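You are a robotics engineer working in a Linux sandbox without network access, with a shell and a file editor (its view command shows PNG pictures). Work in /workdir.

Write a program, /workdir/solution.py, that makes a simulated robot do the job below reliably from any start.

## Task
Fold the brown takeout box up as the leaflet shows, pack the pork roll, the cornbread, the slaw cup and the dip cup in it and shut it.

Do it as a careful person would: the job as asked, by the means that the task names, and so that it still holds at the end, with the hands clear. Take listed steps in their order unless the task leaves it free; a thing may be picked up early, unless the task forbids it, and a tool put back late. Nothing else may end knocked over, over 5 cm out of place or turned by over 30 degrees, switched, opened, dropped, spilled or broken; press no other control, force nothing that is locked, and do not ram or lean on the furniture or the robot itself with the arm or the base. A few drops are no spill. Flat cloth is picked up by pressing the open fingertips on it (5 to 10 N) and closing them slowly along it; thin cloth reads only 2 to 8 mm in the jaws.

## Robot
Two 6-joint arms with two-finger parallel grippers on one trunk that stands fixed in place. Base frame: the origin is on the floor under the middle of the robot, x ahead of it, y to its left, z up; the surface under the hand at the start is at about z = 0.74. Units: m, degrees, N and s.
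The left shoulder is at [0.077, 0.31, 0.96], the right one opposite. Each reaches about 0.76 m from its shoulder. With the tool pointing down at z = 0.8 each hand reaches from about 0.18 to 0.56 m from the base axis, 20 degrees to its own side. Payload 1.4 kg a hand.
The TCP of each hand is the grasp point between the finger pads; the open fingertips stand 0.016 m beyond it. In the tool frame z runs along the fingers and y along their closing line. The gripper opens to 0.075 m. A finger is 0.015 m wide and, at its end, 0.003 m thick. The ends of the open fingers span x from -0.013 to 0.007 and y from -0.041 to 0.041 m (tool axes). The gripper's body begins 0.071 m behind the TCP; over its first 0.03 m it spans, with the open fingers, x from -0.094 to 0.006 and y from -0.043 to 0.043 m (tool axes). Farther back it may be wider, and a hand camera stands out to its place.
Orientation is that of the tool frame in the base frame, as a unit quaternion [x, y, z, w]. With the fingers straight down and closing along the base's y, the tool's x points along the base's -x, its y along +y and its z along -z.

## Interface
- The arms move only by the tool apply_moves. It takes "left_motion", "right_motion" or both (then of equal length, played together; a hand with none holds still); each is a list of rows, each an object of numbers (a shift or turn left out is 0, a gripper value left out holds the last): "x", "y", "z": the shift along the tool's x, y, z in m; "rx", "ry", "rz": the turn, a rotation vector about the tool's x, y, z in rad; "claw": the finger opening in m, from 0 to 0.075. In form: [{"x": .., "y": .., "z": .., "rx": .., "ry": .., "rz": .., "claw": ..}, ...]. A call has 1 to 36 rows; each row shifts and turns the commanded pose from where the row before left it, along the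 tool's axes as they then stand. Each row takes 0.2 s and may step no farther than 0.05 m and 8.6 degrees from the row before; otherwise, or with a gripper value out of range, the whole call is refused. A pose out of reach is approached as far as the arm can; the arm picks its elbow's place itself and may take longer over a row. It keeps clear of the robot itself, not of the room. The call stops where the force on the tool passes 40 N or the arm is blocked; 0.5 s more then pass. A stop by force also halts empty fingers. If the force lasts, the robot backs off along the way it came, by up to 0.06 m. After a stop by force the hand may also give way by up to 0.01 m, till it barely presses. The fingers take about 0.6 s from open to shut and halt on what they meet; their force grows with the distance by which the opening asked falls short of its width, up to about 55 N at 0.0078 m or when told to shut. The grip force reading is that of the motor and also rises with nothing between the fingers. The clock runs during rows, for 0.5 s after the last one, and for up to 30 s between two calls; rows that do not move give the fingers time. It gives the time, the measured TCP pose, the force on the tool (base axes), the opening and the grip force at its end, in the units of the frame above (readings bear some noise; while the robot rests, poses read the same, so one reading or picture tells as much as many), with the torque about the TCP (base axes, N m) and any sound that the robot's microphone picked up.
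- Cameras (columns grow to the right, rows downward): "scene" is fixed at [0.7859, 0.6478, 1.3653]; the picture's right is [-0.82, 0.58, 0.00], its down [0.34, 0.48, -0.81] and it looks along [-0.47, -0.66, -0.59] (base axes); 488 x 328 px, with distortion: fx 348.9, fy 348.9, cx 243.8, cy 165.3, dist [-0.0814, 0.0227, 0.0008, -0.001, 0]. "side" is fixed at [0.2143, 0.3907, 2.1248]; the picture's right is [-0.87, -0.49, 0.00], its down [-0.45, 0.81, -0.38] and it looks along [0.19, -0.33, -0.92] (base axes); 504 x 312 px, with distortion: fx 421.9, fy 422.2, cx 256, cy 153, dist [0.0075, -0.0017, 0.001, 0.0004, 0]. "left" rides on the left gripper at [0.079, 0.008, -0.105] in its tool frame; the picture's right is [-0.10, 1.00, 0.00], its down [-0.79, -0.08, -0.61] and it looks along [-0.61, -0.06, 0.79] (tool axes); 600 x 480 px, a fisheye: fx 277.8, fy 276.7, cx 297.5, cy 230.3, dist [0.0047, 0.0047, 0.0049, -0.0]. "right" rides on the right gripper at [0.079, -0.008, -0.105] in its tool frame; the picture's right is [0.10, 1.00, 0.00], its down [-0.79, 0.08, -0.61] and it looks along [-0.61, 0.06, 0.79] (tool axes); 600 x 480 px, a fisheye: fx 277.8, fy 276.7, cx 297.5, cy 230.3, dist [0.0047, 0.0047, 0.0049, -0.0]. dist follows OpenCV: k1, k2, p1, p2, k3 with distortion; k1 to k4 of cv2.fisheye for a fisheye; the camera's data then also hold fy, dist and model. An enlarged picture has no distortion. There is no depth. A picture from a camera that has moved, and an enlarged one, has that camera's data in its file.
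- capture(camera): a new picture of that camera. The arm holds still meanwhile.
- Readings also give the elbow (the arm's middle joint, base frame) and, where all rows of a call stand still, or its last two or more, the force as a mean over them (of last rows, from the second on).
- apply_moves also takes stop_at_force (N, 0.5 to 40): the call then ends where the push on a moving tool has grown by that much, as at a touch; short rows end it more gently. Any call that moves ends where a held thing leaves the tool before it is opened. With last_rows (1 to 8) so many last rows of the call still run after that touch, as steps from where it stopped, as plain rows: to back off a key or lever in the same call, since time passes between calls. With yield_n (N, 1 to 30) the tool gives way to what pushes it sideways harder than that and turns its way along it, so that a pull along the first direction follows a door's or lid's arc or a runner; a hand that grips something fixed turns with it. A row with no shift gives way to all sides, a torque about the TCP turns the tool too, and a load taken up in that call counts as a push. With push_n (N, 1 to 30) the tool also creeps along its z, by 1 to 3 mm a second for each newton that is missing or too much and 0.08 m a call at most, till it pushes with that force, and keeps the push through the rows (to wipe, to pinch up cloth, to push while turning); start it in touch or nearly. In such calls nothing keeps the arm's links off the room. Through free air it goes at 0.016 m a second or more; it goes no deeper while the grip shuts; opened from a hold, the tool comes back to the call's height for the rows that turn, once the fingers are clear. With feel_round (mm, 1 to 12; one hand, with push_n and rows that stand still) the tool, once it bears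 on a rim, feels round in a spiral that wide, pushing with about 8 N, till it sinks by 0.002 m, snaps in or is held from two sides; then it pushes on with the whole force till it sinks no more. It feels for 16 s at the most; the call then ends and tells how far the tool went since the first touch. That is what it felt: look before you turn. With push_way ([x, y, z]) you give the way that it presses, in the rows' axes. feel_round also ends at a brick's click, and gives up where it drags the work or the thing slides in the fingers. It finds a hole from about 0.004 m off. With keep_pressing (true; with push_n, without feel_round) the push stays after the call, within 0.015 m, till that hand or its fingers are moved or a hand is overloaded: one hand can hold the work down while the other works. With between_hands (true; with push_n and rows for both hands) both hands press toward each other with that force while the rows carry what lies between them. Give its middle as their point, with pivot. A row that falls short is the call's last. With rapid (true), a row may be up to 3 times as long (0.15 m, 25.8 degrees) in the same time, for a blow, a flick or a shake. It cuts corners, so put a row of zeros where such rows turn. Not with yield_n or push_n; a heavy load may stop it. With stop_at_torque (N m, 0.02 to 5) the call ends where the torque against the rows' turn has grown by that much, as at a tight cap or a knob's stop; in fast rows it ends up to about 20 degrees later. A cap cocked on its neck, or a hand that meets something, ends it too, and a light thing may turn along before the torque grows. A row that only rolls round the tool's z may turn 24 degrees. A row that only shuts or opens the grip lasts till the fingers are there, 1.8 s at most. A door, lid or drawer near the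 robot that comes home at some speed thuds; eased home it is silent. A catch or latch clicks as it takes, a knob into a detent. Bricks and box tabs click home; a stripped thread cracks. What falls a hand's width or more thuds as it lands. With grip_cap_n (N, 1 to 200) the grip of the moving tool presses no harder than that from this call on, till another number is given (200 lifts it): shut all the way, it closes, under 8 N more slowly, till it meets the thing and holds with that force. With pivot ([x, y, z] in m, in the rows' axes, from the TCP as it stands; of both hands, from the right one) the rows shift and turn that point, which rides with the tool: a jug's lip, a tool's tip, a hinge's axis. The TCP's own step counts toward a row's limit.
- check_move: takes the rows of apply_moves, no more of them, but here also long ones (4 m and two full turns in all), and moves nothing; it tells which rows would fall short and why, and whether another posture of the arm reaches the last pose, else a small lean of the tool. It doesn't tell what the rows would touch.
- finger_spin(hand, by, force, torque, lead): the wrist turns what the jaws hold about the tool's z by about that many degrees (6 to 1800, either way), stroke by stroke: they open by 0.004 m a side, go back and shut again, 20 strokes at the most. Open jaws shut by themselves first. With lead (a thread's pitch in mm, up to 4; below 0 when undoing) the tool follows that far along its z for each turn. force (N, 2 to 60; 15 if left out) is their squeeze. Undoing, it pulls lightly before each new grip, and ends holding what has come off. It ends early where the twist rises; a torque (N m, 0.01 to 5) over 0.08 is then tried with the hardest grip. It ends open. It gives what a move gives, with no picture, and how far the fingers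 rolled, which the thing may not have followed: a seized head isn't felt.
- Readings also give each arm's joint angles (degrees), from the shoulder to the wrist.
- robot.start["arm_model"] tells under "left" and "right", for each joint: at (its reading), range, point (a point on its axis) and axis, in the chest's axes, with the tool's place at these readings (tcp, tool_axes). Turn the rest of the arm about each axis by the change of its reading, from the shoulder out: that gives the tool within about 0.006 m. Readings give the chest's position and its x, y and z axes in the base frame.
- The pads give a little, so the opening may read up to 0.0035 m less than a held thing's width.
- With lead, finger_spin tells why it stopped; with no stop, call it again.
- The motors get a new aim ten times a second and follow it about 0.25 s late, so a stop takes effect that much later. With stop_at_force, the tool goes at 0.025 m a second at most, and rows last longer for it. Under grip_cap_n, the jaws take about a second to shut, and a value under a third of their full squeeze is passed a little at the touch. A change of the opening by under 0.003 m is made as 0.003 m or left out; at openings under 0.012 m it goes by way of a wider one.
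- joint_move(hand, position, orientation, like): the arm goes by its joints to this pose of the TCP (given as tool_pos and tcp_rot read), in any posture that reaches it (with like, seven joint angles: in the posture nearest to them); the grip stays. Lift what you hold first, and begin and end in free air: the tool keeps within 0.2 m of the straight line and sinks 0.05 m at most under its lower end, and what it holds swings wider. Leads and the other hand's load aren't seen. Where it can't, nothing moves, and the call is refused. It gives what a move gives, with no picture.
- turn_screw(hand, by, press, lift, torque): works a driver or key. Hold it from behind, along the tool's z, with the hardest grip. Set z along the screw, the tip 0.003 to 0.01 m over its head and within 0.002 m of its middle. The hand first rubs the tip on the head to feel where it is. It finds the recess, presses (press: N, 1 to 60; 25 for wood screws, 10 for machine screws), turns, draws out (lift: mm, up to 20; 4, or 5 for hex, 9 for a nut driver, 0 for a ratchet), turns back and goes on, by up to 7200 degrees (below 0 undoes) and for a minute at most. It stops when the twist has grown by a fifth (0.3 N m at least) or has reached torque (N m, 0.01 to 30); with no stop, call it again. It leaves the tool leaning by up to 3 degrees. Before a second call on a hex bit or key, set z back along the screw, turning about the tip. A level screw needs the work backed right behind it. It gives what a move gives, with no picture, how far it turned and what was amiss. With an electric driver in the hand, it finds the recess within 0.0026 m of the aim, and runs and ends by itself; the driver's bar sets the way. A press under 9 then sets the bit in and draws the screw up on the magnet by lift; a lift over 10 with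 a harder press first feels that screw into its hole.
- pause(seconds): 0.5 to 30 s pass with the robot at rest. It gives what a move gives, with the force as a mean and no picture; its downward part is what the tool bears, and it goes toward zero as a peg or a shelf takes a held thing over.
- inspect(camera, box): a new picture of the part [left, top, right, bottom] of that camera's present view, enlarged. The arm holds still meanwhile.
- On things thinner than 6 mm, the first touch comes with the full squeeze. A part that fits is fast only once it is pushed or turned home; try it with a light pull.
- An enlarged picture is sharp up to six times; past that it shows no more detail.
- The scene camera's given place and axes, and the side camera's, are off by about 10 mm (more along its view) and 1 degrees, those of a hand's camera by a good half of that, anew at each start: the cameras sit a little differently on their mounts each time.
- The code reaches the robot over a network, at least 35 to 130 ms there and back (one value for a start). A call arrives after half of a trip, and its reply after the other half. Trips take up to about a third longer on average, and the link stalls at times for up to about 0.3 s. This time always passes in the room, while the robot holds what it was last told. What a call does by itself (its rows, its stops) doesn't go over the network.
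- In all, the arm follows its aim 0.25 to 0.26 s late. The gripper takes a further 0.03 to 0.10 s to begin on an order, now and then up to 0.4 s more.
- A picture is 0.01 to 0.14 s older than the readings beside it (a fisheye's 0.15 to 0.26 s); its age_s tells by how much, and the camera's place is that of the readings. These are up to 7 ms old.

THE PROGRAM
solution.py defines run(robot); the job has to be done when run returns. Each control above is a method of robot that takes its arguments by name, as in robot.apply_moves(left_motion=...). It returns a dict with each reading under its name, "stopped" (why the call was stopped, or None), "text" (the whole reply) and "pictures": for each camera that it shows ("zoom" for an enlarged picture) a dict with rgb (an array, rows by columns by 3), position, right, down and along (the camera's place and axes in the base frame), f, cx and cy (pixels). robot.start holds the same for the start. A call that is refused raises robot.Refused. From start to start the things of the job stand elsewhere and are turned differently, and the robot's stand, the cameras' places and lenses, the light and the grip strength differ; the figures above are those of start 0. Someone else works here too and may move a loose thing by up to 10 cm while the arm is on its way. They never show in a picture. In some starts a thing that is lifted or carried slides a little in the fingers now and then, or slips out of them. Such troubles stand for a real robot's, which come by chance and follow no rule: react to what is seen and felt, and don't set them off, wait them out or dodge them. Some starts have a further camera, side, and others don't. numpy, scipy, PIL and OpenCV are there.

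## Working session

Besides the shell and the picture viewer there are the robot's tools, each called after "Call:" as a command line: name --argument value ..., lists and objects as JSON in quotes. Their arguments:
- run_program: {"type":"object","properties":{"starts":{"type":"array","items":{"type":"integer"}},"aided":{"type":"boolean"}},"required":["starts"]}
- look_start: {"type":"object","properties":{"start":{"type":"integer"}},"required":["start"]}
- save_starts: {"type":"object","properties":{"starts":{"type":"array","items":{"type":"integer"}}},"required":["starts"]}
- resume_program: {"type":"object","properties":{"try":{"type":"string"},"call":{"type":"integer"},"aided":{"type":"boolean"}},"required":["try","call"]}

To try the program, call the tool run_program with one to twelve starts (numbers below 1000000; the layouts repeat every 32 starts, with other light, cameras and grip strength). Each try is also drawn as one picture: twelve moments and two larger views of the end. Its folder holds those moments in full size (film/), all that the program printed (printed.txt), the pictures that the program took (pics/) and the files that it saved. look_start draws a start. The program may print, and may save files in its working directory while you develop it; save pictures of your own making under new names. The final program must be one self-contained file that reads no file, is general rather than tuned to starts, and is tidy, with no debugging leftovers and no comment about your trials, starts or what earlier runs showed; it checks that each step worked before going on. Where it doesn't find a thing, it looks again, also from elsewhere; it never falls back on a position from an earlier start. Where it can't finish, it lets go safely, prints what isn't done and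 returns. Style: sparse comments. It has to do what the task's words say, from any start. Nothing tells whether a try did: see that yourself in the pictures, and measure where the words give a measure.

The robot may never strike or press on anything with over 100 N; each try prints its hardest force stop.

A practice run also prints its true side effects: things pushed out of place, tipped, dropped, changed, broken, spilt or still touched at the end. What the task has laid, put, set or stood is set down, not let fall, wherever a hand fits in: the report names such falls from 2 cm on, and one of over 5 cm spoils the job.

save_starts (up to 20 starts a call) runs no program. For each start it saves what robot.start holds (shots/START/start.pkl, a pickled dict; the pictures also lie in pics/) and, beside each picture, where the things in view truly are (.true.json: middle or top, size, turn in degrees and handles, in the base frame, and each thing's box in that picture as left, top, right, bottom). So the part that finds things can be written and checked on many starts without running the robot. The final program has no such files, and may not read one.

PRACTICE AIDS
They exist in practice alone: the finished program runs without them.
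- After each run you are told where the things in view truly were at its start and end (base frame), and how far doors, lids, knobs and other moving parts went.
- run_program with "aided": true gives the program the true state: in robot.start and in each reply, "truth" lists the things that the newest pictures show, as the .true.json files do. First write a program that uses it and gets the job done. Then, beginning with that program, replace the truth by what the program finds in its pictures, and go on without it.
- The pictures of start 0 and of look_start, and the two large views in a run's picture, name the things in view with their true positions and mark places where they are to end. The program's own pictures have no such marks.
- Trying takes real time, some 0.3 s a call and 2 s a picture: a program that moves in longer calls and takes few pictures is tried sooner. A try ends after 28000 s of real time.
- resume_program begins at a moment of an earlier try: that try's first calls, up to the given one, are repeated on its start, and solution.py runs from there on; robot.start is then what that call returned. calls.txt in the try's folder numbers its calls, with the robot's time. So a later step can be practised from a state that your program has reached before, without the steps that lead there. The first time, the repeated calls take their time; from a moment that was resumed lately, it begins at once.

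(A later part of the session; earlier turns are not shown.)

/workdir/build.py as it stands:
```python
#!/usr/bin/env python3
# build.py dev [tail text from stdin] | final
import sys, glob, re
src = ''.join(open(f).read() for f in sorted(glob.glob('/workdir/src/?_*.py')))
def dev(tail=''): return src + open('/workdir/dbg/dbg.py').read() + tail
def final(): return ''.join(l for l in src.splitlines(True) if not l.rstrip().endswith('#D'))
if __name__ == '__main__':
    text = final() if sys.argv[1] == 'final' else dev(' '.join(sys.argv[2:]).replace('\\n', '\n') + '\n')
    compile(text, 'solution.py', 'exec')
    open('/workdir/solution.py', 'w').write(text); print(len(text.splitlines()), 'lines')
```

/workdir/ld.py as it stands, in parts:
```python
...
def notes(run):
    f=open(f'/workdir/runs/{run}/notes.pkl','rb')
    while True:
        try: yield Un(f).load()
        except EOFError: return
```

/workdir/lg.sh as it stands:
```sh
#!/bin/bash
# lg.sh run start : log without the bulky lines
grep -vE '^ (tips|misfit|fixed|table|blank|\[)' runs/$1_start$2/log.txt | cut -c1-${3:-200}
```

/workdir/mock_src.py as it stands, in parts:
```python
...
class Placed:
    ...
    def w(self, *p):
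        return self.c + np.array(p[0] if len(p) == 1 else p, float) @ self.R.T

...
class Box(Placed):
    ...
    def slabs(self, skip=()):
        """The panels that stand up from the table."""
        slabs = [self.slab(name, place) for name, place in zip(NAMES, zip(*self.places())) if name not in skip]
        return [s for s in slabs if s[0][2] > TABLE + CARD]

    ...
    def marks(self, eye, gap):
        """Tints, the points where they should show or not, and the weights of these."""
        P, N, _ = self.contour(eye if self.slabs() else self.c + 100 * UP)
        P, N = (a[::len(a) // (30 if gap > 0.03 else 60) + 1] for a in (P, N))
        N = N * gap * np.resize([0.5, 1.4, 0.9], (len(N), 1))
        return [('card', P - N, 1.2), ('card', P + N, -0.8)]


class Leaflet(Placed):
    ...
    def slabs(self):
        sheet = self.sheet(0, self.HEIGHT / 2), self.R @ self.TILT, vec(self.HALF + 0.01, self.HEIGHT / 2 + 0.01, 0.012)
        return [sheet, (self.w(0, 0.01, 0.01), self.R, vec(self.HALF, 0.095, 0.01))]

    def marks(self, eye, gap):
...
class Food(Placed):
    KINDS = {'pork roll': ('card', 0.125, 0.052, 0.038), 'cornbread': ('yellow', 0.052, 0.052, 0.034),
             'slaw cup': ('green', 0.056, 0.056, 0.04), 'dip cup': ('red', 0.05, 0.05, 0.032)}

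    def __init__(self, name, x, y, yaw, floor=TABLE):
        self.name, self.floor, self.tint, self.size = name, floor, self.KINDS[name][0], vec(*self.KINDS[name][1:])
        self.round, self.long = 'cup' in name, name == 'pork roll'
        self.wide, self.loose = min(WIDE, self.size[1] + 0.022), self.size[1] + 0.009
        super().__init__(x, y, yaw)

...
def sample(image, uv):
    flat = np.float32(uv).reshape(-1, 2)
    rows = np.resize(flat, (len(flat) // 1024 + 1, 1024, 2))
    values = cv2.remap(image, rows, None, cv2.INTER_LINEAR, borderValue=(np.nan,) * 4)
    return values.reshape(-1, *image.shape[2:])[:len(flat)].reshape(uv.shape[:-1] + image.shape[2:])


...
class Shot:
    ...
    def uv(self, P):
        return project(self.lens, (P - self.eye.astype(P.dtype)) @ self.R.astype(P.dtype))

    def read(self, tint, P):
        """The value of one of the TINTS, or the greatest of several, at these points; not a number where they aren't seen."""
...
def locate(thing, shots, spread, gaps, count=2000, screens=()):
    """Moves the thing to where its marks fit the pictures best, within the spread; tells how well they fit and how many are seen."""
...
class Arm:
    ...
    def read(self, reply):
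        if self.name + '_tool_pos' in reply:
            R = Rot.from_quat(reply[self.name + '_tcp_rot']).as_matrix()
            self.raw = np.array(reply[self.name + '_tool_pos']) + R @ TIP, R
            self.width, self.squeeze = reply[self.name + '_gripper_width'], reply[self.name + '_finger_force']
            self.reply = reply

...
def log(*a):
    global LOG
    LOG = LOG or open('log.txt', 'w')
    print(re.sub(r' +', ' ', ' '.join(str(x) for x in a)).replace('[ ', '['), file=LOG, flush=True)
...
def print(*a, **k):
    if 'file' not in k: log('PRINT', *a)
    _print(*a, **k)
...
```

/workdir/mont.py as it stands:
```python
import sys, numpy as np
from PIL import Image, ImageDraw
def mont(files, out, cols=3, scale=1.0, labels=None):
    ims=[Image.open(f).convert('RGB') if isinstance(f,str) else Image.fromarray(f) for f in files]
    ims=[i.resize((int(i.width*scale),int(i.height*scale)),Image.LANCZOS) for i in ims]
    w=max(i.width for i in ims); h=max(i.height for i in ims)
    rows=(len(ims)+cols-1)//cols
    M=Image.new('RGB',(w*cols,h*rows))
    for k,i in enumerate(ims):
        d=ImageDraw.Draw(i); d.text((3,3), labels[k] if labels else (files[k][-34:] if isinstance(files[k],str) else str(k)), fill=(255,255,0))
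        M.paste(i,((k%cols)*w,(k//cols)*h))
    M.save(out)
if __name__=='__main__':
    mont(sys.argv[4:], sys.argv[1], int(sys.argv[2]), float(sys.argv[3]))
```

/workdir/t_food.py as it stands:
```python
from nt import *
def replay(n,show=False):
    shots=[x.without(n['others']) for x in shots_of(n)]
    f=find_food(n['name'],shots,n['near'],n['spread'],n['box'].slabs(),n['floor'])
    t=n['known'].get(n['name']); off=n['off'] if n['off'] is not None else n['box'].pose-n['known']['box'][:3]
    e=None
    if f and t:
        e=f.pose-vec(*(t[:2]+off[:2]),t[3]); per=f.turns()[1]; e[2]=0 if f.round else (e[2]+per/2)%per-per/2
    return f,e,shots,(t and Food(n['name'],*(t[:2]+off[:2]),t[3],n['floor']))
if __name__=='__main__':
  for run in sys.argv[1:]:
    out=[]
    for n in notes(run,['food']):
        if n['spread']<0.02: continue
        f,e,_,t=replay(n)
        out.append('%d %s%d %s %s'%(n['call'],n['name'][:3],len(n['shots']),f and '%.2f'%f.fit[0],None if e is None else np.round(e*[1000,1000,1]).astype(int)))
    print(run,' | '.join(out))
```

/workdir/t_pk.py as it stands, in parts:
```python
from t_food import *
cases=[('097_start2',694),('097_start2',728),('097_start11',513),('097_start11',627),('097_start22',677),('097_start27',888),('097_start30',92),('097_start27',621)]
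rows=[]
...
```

```bash
cd /workdir && cat > t_pk2.py <<'EOF'
from t_food import *
for run,call in [('097_start11',513),('097_start11',627),('097_start22',677),('097_start27',888)]:
    for n in notes(run,['food']):
        if n['call']!=call or n['name']!='pork roll': continue
        f,e,shots,t=replay(n)
        print(run,call,locate(t,shots,(0.006,0.006,5),(0.007,0.005),300,n['box'].slabs()), t.pose*[1000,1000,1])
        for sh in shots:
            print('   ',['%s %.1f: %.2f/%d'%(tint,w,np.nanmean(sh.read(tint,P)),np.isfinite(sh.read(tint,P)).sum()) for tint,P,w in t.marks(sh.eye,0.005)], sh.gains if hasattr(sh,'gains') else sh.args[3], sample(sh.rgb,sh.uv(t.w(0.024,0.009,0.038)[None])))
EOF
python3 t_pk2.py 2>/dev/null
```

```text
097_start11 513 (np.float64(0.408718429625872), np.float64(195.20000000099992)) [683.2 195.5 153.4]
    ['card 1.2: 0.47/36', 'card -0.8: 0.00/36', 'paper 0.8: 1.00/12', 'card -0.8: 0.00/12'] [1. 1. 1.] [[172.7 170.4 164.9]]
    ['card 1.2: 0.20/36', 'card -0.8: 0.00/36', 'paper 0.8: 1.00/12', 'card -0.8: 0.00/12'] [0.9 1.  1.1] [[238.4 245.4 238.6]]
    ['card 1.2: nan/0', 'card -0.8: nan/0', 'paper 0.8: 1.00/4', 'card -0.8: 0.00/4'] [1. 1. 1.] [[214.2 219.1 220.2]]
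    ['card 1.2: nan/0', 'card -0.8: 0.00/3', 'paper 0.8: 1.00/2', 'card -0.8: 0.00/2'] [0.9 1.  1.1] [[123.3 123.4 124.1]]
097_start11 627 (np.float64(0.3326515565829611), np.float64(364.80000000100006)) [687.6 191.5 151.6]
    ['card 1.2: 0.48/36', 'card -0.8: 0.00/36', 'paper 0.8: 1.00/12', 'card -0.8: 0.00/12'] [1. 1. 1.] [[204.1 206.1 180.7]]
    ['card 1.2: 0.17/36', 'card -0.8: 0.00/36', 'paper 0.8: 1.00/12', 'card -0.8: 0.00/12'] [0.9 1.  1.1] [[240.6 254.8 213.3]]
    ['card 1.2: 0.21/36', 'card -0.8: 0.00/36', 'paper 0.8: 1.00/12', 'card -0.8: 0.00/12'] [1. 1. 1.] [[243.8 245.8 216.4]]
    ['card 1.2: 0.33/36', 'card -0.8: 0.00/36', 'paper 0.8: 1.00/12', 'card -0.8: 0.00/12'] [0.9 1.  1.1] [[239.4 252.  242.2]]
097_start22 677 (np.float64(0.9065991283842737), np.float64(200.800000001)) [299.7 -99.8 -32.2]
    ['card 1.2: 0.91/30', 'card -0.8: 0.18/28', 'paper 0.8: 0.97/8', 'card -0.8: 0.00/8'] [1. 1. 1.] [[242.8 227.8 187. ]]
    ['card 1.2: 0.97/11', 'card -0.8: 0.10/15', 'paper 0.8: 1.00/7', 'card -0.8: 0.00/7'] [1. 1. 1.] [[173.7 168.6 154. ]]
    ['card 1.2: 0.99/36', 'card -0.8: 0.00/36', 'paper 0.8: 1.00/12', 'card -0.8: 0.00/12'] [1. 1. 1.] [[182.5 177.  160.9]]
097_start27 888 (np.float64(0.9260987415303699), np.float64(162.800000001)) [358.6 -30.  -45.2]
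    ['card 1.2: 0.99/21', 'card -0.8: 0.21/25', 'paper 0.8: 0.90/11', 'card -0.8: 0.01/11'] [1. 1. 1.] [[237.3 216.2 148.4]]
    ['card 1.2: nan/0', 'card -0.8: 0.00/3', 'paper 0.8: 0.80/4', 'card -0.8: 0.00/4'] [1. 1. 1.] [[103.9 104.  104.3]]
    ['card 1.2: 1.00/36', 'card -0.8: 0.00/36', 'paper 0.8: 1.00/12', 'card -0.8: 0.00/12'] [0.9 1.  1.1] [[190.2 181.  154.9]]
```

```bash
cd /workdir && cat > t_grip.py <<'EOF'
import glob,re
rows=[]
for f in sorted(glob.glob('runs/*/log.txt')):
    L=open(f).read().split('\n'); name=None
    for i,l in enumerate(L):
        m=re.match(r' carry \S+ (pork roll|cornbread|slaw cup|dip cup) (\w+) (\[.*?\]) (\[.*?\])',l)
        if m: name=m.group(1); z=m.group(4); tip=m.group(3)
        m=re.match(r' shut (\d\d\.\d+) (\S+) (\[.*\]) <(.*)>',l)
        if m and name:
            out=[]
            for k in L[i:i+5]:
                m=re.match(r' (shut|leg|down) (\d+\.\d)\d* (\S+ )?(\[.*\]) <(.*)>',k)
                if m:
                    t=m.group(5).split(); e=[float(x) for x in m.group(4)[1:-1].split()]
                    out.append('%s/%s z%s%s e%.0f'%(m.group(2),(m.group(3) or '').strip(),t[2] if len(t)>2 else '?',t[-1],e[2]))
                elif '!!' in k: out.append('LEFT')
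            rows.append((name,f.split('/')[1],tip,z,' | '.join(out)))
for r in sorted(rows):
    if r[0] in('cornbread','pork roll'): print(r[0][:4],*r[1:])
print(len(rows))
EOF
python3 t_grip.py | cut -c1-210
```

```text
corn 087_start10 [-7.4 0. 12.5] [0.7 0. -0.7] 45.6/2.3 z757t0 e0 | 45.6/2.8 z764t2 e-11 | 46.0/2.8 z778t0 e0 | 46.0/ z757t0 e-1
corn 087_start2 [0. 0. 10.2] [0. 0. -1.] 44.9/3.3 z757t0 e-1 | 44.9/3.6 z776t0 e-1 | 44.9/3.5 z776t0 e-0 | 44.9/ z757t0 e0
corn 088_start10 [4.5 0. 12. ] [0.7 0. -0.7] 44.1/3.6 z757t0 e-4 | 44.1/4.2 z763t1 e-17 | 44.1/4.0 z777t0 e-2 | 44.1/ z757t0 e-2
corn 088_start12 [4.5 0. 12. ] [0.7 0. -0.7] 46.0/2.5 z757t0 e-7 | 46.0/3.0 z762t1 e-21 | 46.0/2.4 z775t0 e-10 | 46.0/ z758t1 e-6
corn 088_start13 [0. 0. 10.2] [0. 0. -1.] 44.3/3.5 z757t0 e-2 | 44.3/4.0 z777t0 e-1 | 44.3/3.9 z777t0 e-2 | 44.2/ z757t0 e-2
corn 088_start17 [0. 0. 10.2] [0. 0. -1.] 44.0/5.1 z757t0 e-2 | 44.0/4.3 z775t0 e-3 | 44.0/4.2 z776t1 e-3 | 44.0/ z757t0 e-2
corn 088_start2 [0. 0. 10.2] [0. 0. -1.] 43.6/5.5 z757t0 e-4 | 43.6/4.6 z774t0 e-6 | 43.6/5.4 z780t0 e-1 | 43.6/ z758t0 e-3
corn 095_start17 [0. 0. 10.2] [0. 0. -1.] 43.4/4.2 z757t0 e-0 | 43.4/4.6 z771t1 e-5 | 43.4/4.5 z775t1 e-2 | 43.4/ z757t0 e-1
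corn 096_start10 [4.6 0. 12.5] [0.7 0. -0.7] 43.7/3.9 z757t0 e-2 | 43.7/4.2 z764t1 e-14 | 43.7/4.2 z779t0 e-2 | 43.7/ z758t0 e-2
corn 096_start12 [2.7 0. 10.2] [0.3 0. -1. ] 45.6/3.3 z757t0 e-6 | 45.6/2.7 z767t1 e-16 | 45.6/3.1 z774t1 e-9 | 45.6/ z762t1 e-5
corn 096_start12 [4.5 0. 12. ] [0.7 0. -0.7] 46.0/3.1 z757t0 e-7 | 46.0/3.0 z762t2 e-21 | 46.0/2.9 z777t0 e-8 | 46.0/ z761t0 e-3
corn 096_start13 [0. 0. 10.2] [0. 0. -1.] 44.4/4.1 z757t0 e-1 | 44.4/3.8 z774t0 e-3 | 44.4/4.0 z776t0 e-2 | 44.4/ z757t0 e-2
corn 096_start17 [0. 0. 10.2] [0. 0. -1.] 43.7/3.7 z757t0 e-3 | 43.7/4.6 z773t0 e-6 | 43.7/4.5 z775t0 e-5 | 43.7/ z758t1 e-3
corn 096_start17 [0. 0. 10.2] [0. 0. -1.] 45.1/3.6 z757t0 e-0 | 45.1/3.9 z772t1 e-4 | 45.1/3.0 z773t0 e-4 | 45.1/ z757t0 e-1
corn 096_start19 [3.4 0. 10.4] [0.4 0. -0.9] 45.6/2.4 z757t0 e-2 | 45.6/2.7 z768t1 e-10 | 45.6/2.6 z775t1 e-3 | 45.6/ z757t0 e-1
corn 096_start2 [0. 0. 10.2] [0. 0. -1.] 43.6/4.5 z757t0 e-2 | 43.6/4.4 z776t0 e-2 | 43.6/4.1 z781t1 e3 | 43.6/ z757t0 e-2
corn 096_start2 [0. 0. 10.2] [0. 0. -1.] 43.6/5.3 z757t0 e1 | 43.6/5.0 z772t0 e-3 | 43.6/4.7 z776t0 e-1 | 43.6/ z757t0 e0
corn 096_start2 [0. 0. 10.2] [0. 0. -1.] 44.6/3.3 z757t0 e-1 | 44.6/3.6 z779t0 e2 | 44.6/4.0 z776t0 e-0 | 44.6/ z757t0 e0
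corn 096_start21 [0. 0. 10.2] [0. 0. -1.] 43.8/4.6 z757t0 e-2 | 43.8/4.3 z767t1 e-10 | 43.8/4.3 z776t0 e-3 | 43.8/ z757t0 e-3
corn 096_start21 [0. 0. 10.2] [0. 0. -1.] 43.9/4.2 z757t0 e-2 | 43.9/4.4 z776t1 e-1 | 43.9/4.0 z772t1 e-0 | 43.9/ z760t0 e3
corn 096_start3 [3.4 0. 10.4] [0.4 0. -0.9] 43.8/3.9 z757t0 e-5 | 43.8/4.5 z772t1 e-9 | 43.8/3.8 z773t1 e-7 | 43.8/ z758t0 e-4
corn 096_start5 [0. 0. 10.2] [0. 0. -1.] 43.4/5.2 z757t0 e-3 | 43.4/4.4 z828t0 e-6 | 43.4/5.3 z777t0 e-4 | 43.4/ z763t1 e-2
corn 096_start9 [0. 0. 10.2] [0. 0. -1.] 44.0/4.6 z757t0 e-3 | 44.0/3.9 z778t0 e-1 | 44.0/4.5 z781t1 e1 | 44.0/ z760t0 e-2
corn 097_start11 [2.7 -1. 23.4] [0.7 -0.3 -0.7] 47.0/3.5 z758t4 e0 | 43.0/8.3 z763t18 e-5 | 42.7/4.9 z763t18 e-4 | 39.8/ z760t12 e10
corn 097_start18 [0. 0. 10.2] [0. 0. -1.] 43.8/3.8 z757t0 e-2 | 43.8/4.7 z776t0 e-3 | 43.8/4.4 z777t0 e-2 | 43.8/ z758t1 e-2
corn 097_start2 [-0.7 1.2 15.7] [-0.2 0.3 -0.9] 46.1/9.5 z768t90 e-0 | 43.6/5.3 z841t89 e-1 | 43.6/4.8 z843t89 e0 | 43.6/ z772t89 e2
corn 097_start2 [-0.7 1.2 15.7] [-0.2 0.3 -0.9] 48.8/3.1 z757t0 e-1 | 43.6/4.2 z760t7 e-2 | LEFT | LEFT
corn 097_start2 [0. 0. 10.2] [0. 0. -1.] 43.9/3.7 z757t0 e-2 | 43.9/4.0 z772t1 e-6 | 43.9/4.2 z780t0 e1 | 43.9/ z757t0 e-2
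corn 097_start2 [0. 0. 10.2] [0. 0. -1.] 43.9/4.5 z757t0 e-0 | 43.9/3.9 z833t0 e0 | 43.9/4.8 z776t0 e-2 | 43.9/ z757t0 e-1
corn 097_start2 [0. 0. 10.2] [0. 0. -1.] 45.1/8.1 z757t0 e2 | 43.6/4.8 z770t1 e-4 | 43.2/4.6 z774t0 e-1 | 43.6/ z757t0 e2
corn 097_start22 [-0.8 0. 13.9] [-0.2 0. -1. ] 49.0/3.4 z757t0 e-3 | 48.2/2.5 z772t4 e-5 | 48.2/2.8 z833t3 e-0 | 48.2/ z761t3 e-0
corn 097_start22 [0. 1. 10.2] [0. 0.1 -1. ] 42.9/5.1 z757t0 e-4 | 42.9/5.4 z778t1 e-3 | 42.9/5.4 z780t1 e-1 | 42.9/ z757t0 e-5
corn 097_start23 [2.7 0. 10.2] [0.3 0. -1. ] 43.7/9.3 z757t0 e-5 | 41.9/7.2 z767t1 e-13 | 41.9/7.6 z781t1 e-2 | 41.9/ z760t1 e-2
corn 097_start23 [3.4 0. 10.4] [0.4 0. -0.9] 45.3/2.4 z757t0 e-3 | 45.3/2.8 z768t1 e-11 | 45.3/2.7 z780t1 e0 | 45.3/ z758t1 e-2
corn 097_start26 [0. 0. 10.2] [0. 0. -1.] 43.6/4.4 z757t0 e-3 | 43.6/4.2 z774t0 e-5 | 43.6/5.1 z779t0 e-1 | 43.6/ z757t0 e-3
corn 097_start27 [2. 0.6 16.9] [0.5 0.2 -0.9] 46.8/2.9 z758t3 e-5 | 42.3/5.9 z761t9 e-10 | 42.3/5.5 z819t10 e-7 | 42.1/ z762t9 e8
corn 097_start27 [2.4 -0.6 17.4] [0.6 -0.1 -0.8] 47.6/3.2 z758t3 e-3 | 43.5/4.4 z763t10 e-9 | 43.5/4.1 z765t10 e-7 | 43.5/ z760t10 e6
corn 097_start27 [3.9 0. 11. ] [0.5 0. -0.9] 43.8/4.1 z757t0 e2 | 43.8/4.2 z762t2 e-13 | 43.8/4.4 z776t0 e1 | 43.8/ z757t1 e1
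corn 097_start27 [3.9 0. 11. ] [0.5 0. -0.9] 44.6/13.8 z757t0 e-7 | 41.7/6.6 z772t0 e-11 | 41.7/6.7 z775t0 e-8 | 41.7/ z759t1 e-5
corn 097_start30 [0. 0. 10.2] [0. 0. -1.] 43.2/5.3 z757t0 e-2 | 43.3/4.8 z829t0 e-5 | 43.3/4.7 z779t0 e-0 | 43.3/ z757t0 e-2
corn 097_start30 [0. 0. 10.2] [0. 0. -1.] 45.4/2.5 z757t0 e-2 | 45.4/3.0 z775t1 e-3 | 45.4/3.1 z777t1 e-2 | 45.4/ z757t0 e-2
corn 097_start8 [0. 4.6 12.5] [0. 0.7 -0.7] 45.4/2.4 z757t0 e4 | 45.4/3.1 z758t1 e-14 | 45.4/2.9 z772t0 e-1 | 45.4/ z757t0 e3
corn 097_start8 [2.7 0. 10.2] [0.3 0. -1. ] 45.4/3.1 z757t0 e-1 | 45.4/2.9 z772t1 e-5 | 45.4/3.3 z774t1 e-4 | 45.5/ z757t0 e-2
pork 087_start10 [2.7 -0.5 17.9] [0.7 -0.1 -0.7] 44.5/3.0 z761t7 e-1 | 44.1/4.3 z767t9 e-8 | 44.1/4.5 z783t10 e7 | 44.1/ z763t10 e6
pork 087_start17 [2.1 0. 11.4] [0.2 0. -1. ] 45.1/3.3 z759t0 e1 | 45.1/3.4 z768t1 e-9 | 45.1/3.3 z771t1 e-6 | 45.1/ z759t0 e0
pork 088_start10 [3. -0.5 18.3] [0.7 -0.1 -0.7] 44.5/4.0 z762t10 e-5 | 44.5/4.2 z769t9 e-15 | 44.5/3.9 z789t11 e3 | 44.5/ z762t10 e-4
pork 088_start12 [4.1 0. 11.4] [0.4 0. -0.9] 45.1/3.3 z759t0 e-2 | 45.1/3.3 z767t1 e-12 | 44.8/3.7 z779t1 e-1 | 44.8/ z759t0 e-1
pork 088_start17 [2.1 0. 11.4] [0.2 0. -1. ] 45.4/2.7 z759t0 e-4 | 45.4/3.0 z770t1 e-12 | 45.4/2.7 z776t0 e-5 | 44.5/ z759t0 e-4
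pork 095_start1 [1. 0. 11.4] [0.1 0. -1. ] 44.5/4.2 z759t0 e-5 | 44.5/3.7 z774t1 e-9 | 44.5/3.4 z777t1 e-6 | 44.5/ z759t0 e-4
pork 095_start17 [2.1 0. 11.4] [0.2 0. -1. ] 43.1/6.8 z759t0 e-5 | 42.8/5.2 z772t1 e-10 | 42.8/5.2 z774t0 e-8 | 42.8/ z759t0 e-4
pork 096_start1 [0. 0. 11.4] [0. 0. -1.] 44.2/3.5 z759t0 e-3 | 44.2/3.5 z770t1 e-11 | 44.2/3.0 z773t1 e-6 | 44.2/ z759t0 e-1
pork 096_start1 [1. 0. 11.4] [0.1 0. -1. ] 45.8/3.1 z759t0 e-0 | 41.7/5.7 z762t1 e-7 | 41.7/6.3 z763t1 e-6 | 41.7/ z759t0 e8
pork 096_start10 [-2.1 0. 11.4] [-0.2 0. -1. ] 40.7/4.5 z759t0 e-2 | 40.7/5.1 z780t0 e-0 | 40.7/4.6 z781t0 e1 | 40.7/ z759t0 e-2
pork 096_start10 [2.7 -0.5 17.9] [0.7 -0.1 -0.7] 46.6/5.1 z759t2 e4 | 40.7/7.0 z764t10 e0 | 40.7/6.7 z771t10 e5 | 40.7/ z762t9 e13
pork 096_start10 [3.2 0.8 24.2] [0.8 0.2 -0.6] 45.1/5.2 z762t11 e2 | 41.4/5.2 z766t20 e-8 | 41.4/4.9 z770t20 e-2 | 38.8/ z765t22 e5
pork 096_start12 [2.1 0. 11.4] [0.2 0. -1. ] 44.1/4.2 z759t0 e-6 | 44.1/4.0 z770t1 e-14 | 44.1/4.0 z778t1 e-6 | 44.1/ z763t0 e-5
pork 096_start17 [2.1 0. 11.4] [0.2 0. -1. ] 44.8/3.1 z759t0 e-1 | 44.5/2.9 z766t1 e-13 | 44.5/3.4 z778t0 e-3 | 44.8/ z759t0 e-2
pork 096_start17 [2.1 0. 11.4] [0.2 0. -1. ] 45.4/3.3 z759t0 e-3 | 45.4/3.4 z768t0 e-12 | 45.4/3.1 z771t0 e-9 | 45.4/ z759t0 e-2
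pork 096_start19 [0. 0. 11.4] [0. 0. -1.] 43.1/5.0 z759t0 e-2 | 43.0/5.5 z773t1 e-7 | 43.0/5.3 z779t1 e-1 | 43.1/ z759t0 e-1
pork 096_start2 [5.5 0. 11.5] [0.6 0. -0.8] 45.5/2.7 z759t0 e1 | 45.5/2.5 z780t1 e3 | 45.5/2.6 z780t2 e4 | 45.5/ z759t1 e2
pork 096_start21 [-4.1 0. 11.4] [-0.4 0. -0.9] 43.3/5.1 z759t0 e-4 | 43.3/5.1 z776t0 e-5 | 43.3/5.1 z779t1 e-4 | 43.3/ z763t0 e-4
pork 096_start5 [4.1 0. 11.4] [0.4 0. -0.9] 44.5/3.7 z759t0 e-2 | 44.5/4.0 z780t0 e-0 | 44.5/3.3 z779t1 e-0 | 44.5/ z762t0 e-0
pork 096_start9 [0. 0. 11.4] [0. 0. -1.] 43.3/4.8 z759t0 e-2 | 43.3/5.2 z779t0 e-1 | 43.3/4.5 z786t1 e4 | 43.3/ z762t0 e-3
pork 097_start11 [-0.7 -1.1 14.5] [-0.1 -0.2 -1. ] 44.4/5.5 z760t3 e7 | 43.7/4.3 z822t11 e2 | 43.7/4.1 z772t10 e6 | 43.9/ z760t4 e12
pork 097_start11 [2.4 0.6 17.4] [0.6 0.1 -0.8] 44.9/3.4 z762t8 e0 | 44.9/4.0 z773t10 e-6 | 44.9/3.2 z788t10 e8 | 44.9/ z766t11 e6
pork 097_start11 [3. -0.9 23.8] [0.7 -0.2 -0.6] 47.0/3.6 z760t6 e4 | LEFT | LEFT
pork 097_start11 [3. -0.9 23.8] [0.7 -0.2 -0.6] 49.7/2.7 z760t4 e-0 | LEFT | LEFT
pork 097_start14 [5.5 0. 11.5] [0.6 0. -0.8] 43.5/4.4 z759t0 e-2 | 43.5/4.8 z777t0 e-3 | 43.5/4.8 z781t1 e1 | 43.5/ z759t0 e-2
pork 097_start2 [3.1 0. 11.4] [0.3 0. -1. ] 43.9/4.7 z759t0 e0 | 43.6/3.9 z781t0 e3 | 43.6/4.4 z836t1 e2 | 43.6/ z762t0 e-0
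pork 097_start22 [1.6 -0.9 15.7] [0.3 -0.2 -0.9] 45.3/2.4 z762t7 e-3 | 42.0/6.2 z772t10 e-8 | 42.0/5.8 z832t10 e-3 | 42.0/ z765t10 e-1
pork 097_start22 [2.4 0.6 17.4] [0.6 0.1 -0.8] 42.0/5.8 z762t10 e-5 | 42.0/5.6 z770t9 e-15 | 42.0/5.9 z781t10 e-6 | 42.0/ z764t10 e-4
pork 097_start22 [2.4 0.6 17.4] [0.6 0.1 -0.8] 47.1/2.6 z760t4 e3 | 42.5/6.2 z764t10 e1 | 42.5/6.4 z766t10 e3 | 42.7/ z760t4 e11
pork 097_start23 [0. 0. 11.4] [0. 0. -1.] 43.0/5.2 z759t0 e-1 | 43.0/5.6 z780t0 e0 | 43.0/5.8 z780t0 e0 | 43.0/ z759t0 e-1
pork 097_start23 [0. 0. 11.4] [0. 0. -1.] 43.5/4.7 z759t0 e-2 | 43.5/5.1 z776t0 e-3 | 43.5/4.7 z778t0 e-1 | 43.5/ z759t0 e-1
pork 097_start27 [-0.4 1.4 20.2] [-0.1 0.3 -0.9] 47.5/6.2 z759t3 e2 | LEFT | LEFT
pork 097_start27 [-2. 1.2 22.4] [-0.5 0.3 -0.8] 48.3/4.7 z759t2 e1 | LEFT | 0.0/ z758t0 e15 | LEFT
pork 097_start27 [-37. 0.5 18.3] [0.7 0.1 -0.7] 48.4/3.2 z759t1 e2 | LEFT | LEFT
pork 097_start27 [0. 0. 11.4] [0. 0. -1.] 44.9/3.8 z759t0 e-0 | 44.9/3.1 z770t1 e-8 | 44.9/2.8 z779t0 e0 | 44.9/ z759t0 e-1
pork 097_start27 [1. 0. 11.4] [0.1 0. -1. ] 43.5/4.7 z759t0 e-1 | 43.5/4.4 z775t1 e-5 | 43.5/4.5 z776t0 e-4 | 43.5/ z759t0 e-2
pork 097_start27 [3.1 0. 11.4] [0.3 0. -1. ] 45.6/2.7 z759t0 e-0 | 45.6/2.6 z777t0 e-2 | 40.7/8.3 z825t0 e4 | 40.7/ z762t0 e6
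pork 097_start30 [4.1 0. 11.4] [0.4 0. -0.9] 44.9/3.7 z759t0 e-1 | 44.9/3.6 z772t1 e-7 | 44.9/3.2 z782t1 e2 | 44.9/ z759t0 e-2
pork 097_start8 [-1. 0. 11.4] [-0.1 0. -1. ] 44.9/3.2 z759t0 e-1 | 44.8/3.2 z767t1 e-10 | 44.8/3.7 z774t1 e-4 | 44.9/ z759t0 e-1
141
```

```bash
cd /workdir && ./lg.sh 097 24 | tail -8 | cut -c1-400; ./lg.sh 097 23 | awk '/== far /{p=1} p' | grep -vE "^ [0-9]+ |fit|glance|FOOD" | head -40 | cut -c1-170; python3 - <<'EOF'
from mont import mont
EOF
ls runs/097_start23 runs/097_start23/film | head -40
```

```text
 !! 39 apply_moves left hand out of reach, approached as far as the arm can: row 20 (row 20: the arm would meet the robot's body; short by 0.027 m and 7.0 degrees)
PRINT Stopped: the left arm was held up (out of reach). Not done: near, far, far front ear, near front ear, far back ear, near back ear, inner, top, pack, far wing, near wing, flap, back, shut.
END call 39 t 57.9 cpu 5 mem 165 front=-0 top=-0 inner=-0 back=-0 lid=0 near=0 nbe=0 nfe=-0 far=0 fbe=0 ffe=-0 fw=0
== far (try 1) call 360 t 516 cpu 101 [404.4 -19.5 172. ]
 try far [310. -210. 179.5] cost 4.00 merit 0.62
 haul -inf None 1 [404.4 -19.5 172. ] [310. -210. 179.5]
 drag 1.00 right
 left [0.2 5. 1.3] <315 -179 174> near=88 nbe=-32
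 LOOK 377 True err [0.6 -0.5 0.4] near=88/88 nbe=-31/-32 nfe=-32/-32 
 try far [310. -210. 179.5] cost 4.01 merit 0.62
 haul -inf None 1 [312.4 -180.5 173.9] [310. -210. 179.5]
 drag 1.00 right
 left [-1.5 3.2 0.9] <313 -207 173> near=88 nbe=-32
 LOOK 393 True err [1.1 -0.5 0.8] near=88/88 nbe=-31/-32 nfe=-32/-32 
 try far [310. -210. 179.5] cost 4.05 merit 0.62
 haul -inf None 1 [310.8 -208.5 173.3] [310. -210. 179.5]
 haul -inf None 0.6 [310.8 -208.5 173.3] [310. -210. 179.5]
 haul -inf None 1 [310.8 -208.5 173.3] [310. -210. 179.5]
 haul -inf None 0.6 [310.8 -208.5 173.3] [310. -210. 179.5]
 haul -inf None 0.35 [310.8 -208.5 173.3] [310. -210. 179.5]
PRINT Trouble at the step "far": the hands can't move the box
 LOOK 397 True err [1.1 -0.3 0.8] near=88/88 nbe=-31/-32 nfe=-32/-32 
== far (try 1) call 401 t 569 cpu 124 [310.9 -208.2 173.3]
 try far [310. -210. 179.5] cost 4.06 merit 0.62
 haul -inf None 1 [310.9 -208.2 173.3] [310. -210. 179.5]
 haul -inf None 0.6 [310.9 -208.2 173.3] [310. -210. 179.5]
 haul -inf None 1 [310.9 -208.2 173.3] [310. -210. 179.5]
 haul -inf None 0.6 [310.9 -208.2 173.3] [310. -210. 179.5]
 haul -inf None 0.35 [310.9 -208.2 173.3] [310. -210. 179.5]
PRINT Trouble at the step "far": the hands can't move the box
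 LOOK 405 True err [1.1 -0.2 0.8] near=87/88 nbe=-31/-32 nfe=-32/-32 
== far (try 1) call 409 t 569 cpu 135 [310.9 -208.2 173.3]
 try far [330. -230. 179.5] cost 4.07 merit 0.55
 try far [330. -250. 195.5] cost 4.08 merit 0.55
 try far [310. -190. 179.5] cost 4.08 merit 0.55
 try far [330. -210. 195.5] cost 4.15 merit 0.55
 try far [330. -270. 179.5] cost 4.17 merit 0.55
 try far [330. -290. 195.5] cost 4.18 merit 0.55
 try far [310. -150. 179.5] cost 4.23 merit 0.60
 haul -inf None 1 [310.9 -208.2 173.3] [310. -150. 179.5]
 drag 1.00 right
 left [-1.9 -1.9 0.9] <311 -160 174> near=88 nbe=-32 nfe=-32
 LOOK 425 True err [1.4 -0.6 0.5] near=87/88 nbe=-31/-32 nfe=-32/-32 
runs/097_start23:
calls.txt
ck_209.pkl
ck_243.pkl
ck_360.pkl
ck_401.pkl
ck_409.pkl
ck_449.pkl
ck_457.pkl
ck_465.pkl
ck_473.pkl
ck_481.pkl
ck_489.pkl
ck_497.pkl
ck_505.pkl
ck_66.pkl
film
film.png
log.txt
notes.pkl
pics
printed.txt
settle.txt
solution.py

runs/097_start23/film:
00_0s.png
01_28s.png
02_67s.png
03_89s.png
04_124s.png
05_159s.png
06_234s.png
07_308s.png
08_416s.png
09_515s.png
10_771s.png
11_927s.png
```

```bash
cd /workdir && ./lg.sh 097 27 | awk '/== inner/{p=1} /== top/{p=0} p' | grep -vE "^ [0-9]+ |fit|glance|FOOD|seen|LOOK" | head -70 | cut -c1-150; cat mock.py | head -120
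```

```text
== inner (try 1) call 449 t 664 cpu 103 [469.1 -90. 111.7]
 try inner [330. -230. 143.4] cost 3.44 merit 0.15
 try inner [310. -190. 119.4] cost 3.68 merit 0.16
 try inner [330. -190. 143.4] cost 3.79 merit 0.50
 try inner [350. -90. 159.4] cost 4.18 merit 0.94
 carry 0.88 cornbread left [3.9 0. 11. ] [0.5 0. -0.9] [620. 165. -15.4] 0
 shut 43.8 4.1 [0.6 -2.6 1.5] <591 127 757 73 t0>
 leg 43.8 4.2 [-4.4 -1.1 -13.1] <585 128 762 73 t2>
 leg 43.8 4.4 [1.1 1.1 0.8] <615 164 776 75 t0>
 down 43.8 [1.9 -0.9 1.1] <617 164 757 74 t1>
 carry 1.00 dip cup left [0. 0. 9.6] [0. 0. -1.] [530. 285. -0.] 30
 shut 48.9 6.3 [1.9 -1. 1.2] <361 104 756 96 t0>
 leg 48.9 6.6 [-0.8 0.4 -4.5] <359 105 770 96 t1>
 leg 48.9 6.0 [0.3 1.8 -0. ] <524 283 775 126 t0>
 down 48.9 [-0.8 -1.1 0.7] <524 283 756 126 t0>
PRINT Trouble at the step "inner": there is no room for the pork roll
== inner (try 1) call 494 t 724 cpu 122 [469.3 -89.5 111.7]
 try inner [330. -230. 143.4] cost 3.13 merit 0.15
 try inner [350. -50. 159.4] cost 3.33 merit 0.93
PRINT Trouble at the step "inner": there is no room for the pork roll
== inner (try 1) call 502 t 724 cpu 135 [469.3 -89.6 111.7]
 try inner [330. -230. 143.4] cost 3.13 merit 0.15
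 try inner [310. -190. 119.4] cost 3.37 merit 0.16
 try inner [330. -190. 143.4] cost 3.53 merit 0.50
 try inner [330. -50. 143.4] cost 3.58 merit 0.77
 carry 0.54 pork roll right [-0.4 1.4 20.2] [-0.1 0.3 -0.9] [365. -375. 41.9] -90
 shut 47.5 6.2 [-1.5 1.6 1.5] <450 133 759 -49 t3>
 !! 515 apply_moves stopped in row 2 (right hand): the held thing left the tool; the commanded pose is now the measured one
PRINT Trouble at the step "inner": the right arm was held up (stopped in row 2 (right hand): the held thing left the tool; the commanded pose is now t
 !! 517 joint_move 
== inner (try 1) call 527 t 783 cpu 153 [469.2 -89. 111.7]
 try inner [330. -230. 143.4] cost 3.09 merit 0.15
 try inner [310. -110. 167.4] cost 3.10 merit 0.65
 carry -0.46 pork roll left [-37. 0.5 18.3] [0.7 0.1 -0.7] [710. 60. -48.8] 0
 shut 48.4 3.2 [1.9 -1.8 1.7] <466 145 759 -48 t1>
 !! 539 apply_moves stopped in row 3 (left hand): the held thing left the tool; the commanded pose is now the measured one
PRINT Trouble at the step "inner": the left arm was held up (stopped in row 3 (left hand): the held thing left the tool; the commanded pose is now the
 !! 540 joint_move 
== inner (try 1) call 550 t 820 cpu 166 [469.1 -89.8 111.8]
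 try inner [330. -230. 143.4] cost 3.09 merit 0.15
 try inner [310. -190. 119.4] cost 3.33 merit 0.16
 try inner [330. -190. 143.4] cost 3.49 merit 0.50
 try inner [310. -150. 159.4] cost 3.93 merit 0.98
PRINT Trouble at the step "inner": there is no room for the pork roll
== inner (try 1) call 558 t 820 cpu 182 [469.2 -89.5 111.7]
 try inner [330. -230. 143.4] cost 3.09 merit 0.15
 try inner [310. -190. 119.4] cost 3.33 merit 0.16
 try inner [330. -190. 143.4] cost 3.49 merit 0.50
 try inner [390. -30. 167.4] cost 4.03 merit 0.96
 carry 0.17 slaw cup right [5. 5. 12.5] [0.5 0.5 -0.7] [260. -450. 0.] -120
 carry 0.21 slaw cup left [3.5 -6.1 12.5] [0.4 -0.6 -0.7] [695. 90. 0.] 30
 carry 0.10 slaw cup right [5. 5. 12.5] [0.5 0.5 -0.7] [260. -450. 0.] -120
 carry 0.21 slaw cup left [3.5 -6.1 12.5] [0.4 -0.6 -0.7] [695. 90. 0.] 30
PRINT Trouble at the step "inner": the hands can't get at the slaw cup
== inner (try 1) call 595 t 899 cpu 203 [468.8 -90.1 111.7]
 try inner [330. -230. 143.4] cost 3.09 merit 0.15
 try inner [310. -190. 119.4] cost 3.33 merit 0.16
 try inner [330. -190. 143.4] cost 3.49 merit 0.50
 try inner [330. -230. 127.4] cost 4.06 merit 0.50
 try inner [310. -150. 111.4] cost 4.13 merit 0.50
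 try inner [330. -150. 143.4] cost 4.49 merit 0.54
 try inner [410. 10. 167.4] cost 4.50 merit 0.84
 carry 0.88 cornbread left [3.9 0. 11. ] [0.5 0. -0.9] [620. 195. -17.7] -0
 shut 44.699999999999996 13.8 [-4.5 -0.4 -6.9] <618 164 757 75 t0>
 leg 41.7 6.6 [-4.5 0.9 -10.6] <617 164 772 75 t0>
 leg 41.7 6.7 [-1.5 3.7 -7.6] <617 195 775 73 t0>
 down 41.7 [-0.1 0.3 -4.7] <619 194 759 73 t1>
 carry 0.42 slaw cup right [5. 5. 12.5] [0.5 0.5 -0.7] [335. -435. 0.] -75
 shut 54.300000000000004 7.0 [-0.7 -1.2 -3.3] <511 197 760 -145 t0>
 leg 54.300000000000004 7.5 [0.5 -0. -9.8] <512 198 827 -145 t0>
import sys, os, pickle, time
os.environ['OMP_NUM_THREADS']='1'; os.environ['OPENBLAS_NUM_THREADS']='1'
sys.path.insert(0,'/workdir')
import build
exec(compile(build.dev(),'/workdir/mock_src.py','exec')); open('/workdir/mock_src.py','w').write(build.dev())
LAY=pickle.load(open('/workdir/layouts.pkl','rb'))
def table_of(l):
    yaw=azimuth(l['outs'][0]); t=Table(yaw,np.full(4,9.0))
    for o,r in zip(l['outs'],l['reach']): t.reaches[np.argmax(t.outs@o)]=r
    k=np.argmin(np.abs(wrap(yaw+np.arange(0,360,90)-l['box'][2])))
    return Table(yaw+90*k,np.roll(t.reaches,-k))
class Mock:
    class Refused(Exception): pass
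    def __init__(s,n):
        s.start=pickle.load(open(f'/workdir/shots/{n if n!=31 else 63}/start.pkl','rb')); s.t=0; s.job=None; s.hold=None; s.rows=0
    def reply(s):
        r={'stopped':None,'text':'','t':s.t}
        fr=sys._getframe(); names=[]
        while fr: names.append(fr.f_code.co_name); fr=fr.f_back
        for a in s.job.arms:
            p,R=fk(a.name,a.joints(*a.goal)); w=a.claw; sq=0
            if a.claw==0 and 'carry' in names and 'hover' not in names: w=0.048
            if a.claw<0.01 and ('haul' in names or 'lock_front' in names) and 'travel' not in names and 'pair' not in names: w=0.01
            if 'nip' in names: sq=10
            r|={a.name+'_tool_pos':p-R@TIP,a.name+'_tcp_rot':Rot.from_matrix(R).as_quat(),a.name+'_gripper_width':w,a.name+'_finger_force':sq,a.name+'_joint angles':[0]*7}
        if 'lock_front' in names and s.cap==14: r['text']='left heard: click, click'
        return r
    def apply_moves(s,left_motion=None,right_motion=None,grip_cap_n=None):
        s.cap=grip_cap_n
        for m in (left_motion,right_motion):
            for r in m or []:
                assert norm(vec(r['x'],r['y'],r['z']))<=0.05 and np.degrees(norm(vec(r['rx'],r['ry'],r['rz'])))<=8.6 and 0<=r.get('claw',0)<=0.075,r
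        n=len(left_motion or right_motion); assert 1<=n<=36
        s.t+=0.2*n+0.65; s.rows+=n; return s.reply()
    def pause(s,seconds): s.t+=seconds; return s.reply()
class MJob(Job):
    def setup(s,l):
        s.box=Box(*l['box']); s.leaflet=Leaflet(*l['leaflet']); s.table=table_of(l); s.foods={k:Food(k,*v) for k,v in l['foods'].items()}; s.watch(); s.events=[]
    def shot(s,*a,**k): return None
    def look(s,turned=(),spread=0.0,hands=None):
        if not hands: s.watch()
        else: s.box.angles[turned[0]]+=4
    def glance(s,arm): pass
    def spot(s,name,shots,near,spread,floor=TABLE): return s.foods[name]
    def drag(s,arm,spot,stance,goal):
        s.events.append('D%.0f'%(norm(goal.c-s.box.c)*1000)); super().drag(arm,spot,stance,goal)
    def haul(s,o): c=s.box.c; super().haul(o); s.events.append('H%.0f'%(norm(c-s.box.c)*1000))
    def shelve(s,name,claimed): s.events.append('S:'+name[:4]); super().shelve(name,claimed)
    def do(s,step): super().do(step); s.events.append(abbr(step))
    def recover(s,step): s.events.append('!'+abbr(step).upper()); super().recover(step)
def play_layout(n):
    global TAP,LOG,NOTES
    os.makedirs(f'/tmp/mock/{n}',exist_ok=True); os.chdir(f'/tmp/mock/{n}'); os.system('rm -f ck_*'); LOG=NOTES=None
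    m=Mock(n); TAP=Tap(m); job=m.job=MJob(TAP); c=time.process_time(); res='ok'
    job.setup(LAY[n])
    try: job.work()
    except Failed as e: res='FAILED '+str(e)
    _print(n,res,'t %.0f calls %d cpu %.0f'%(m.t,TAP.n,time.process_time()-c),' '.join(job.events),flush=True)
    return job
if __name__=='__main__':
    for n in sys.argv[1:]:
        try: play_layout(int(n))
        except Exception: _print(n,traceback.format_exc())
```

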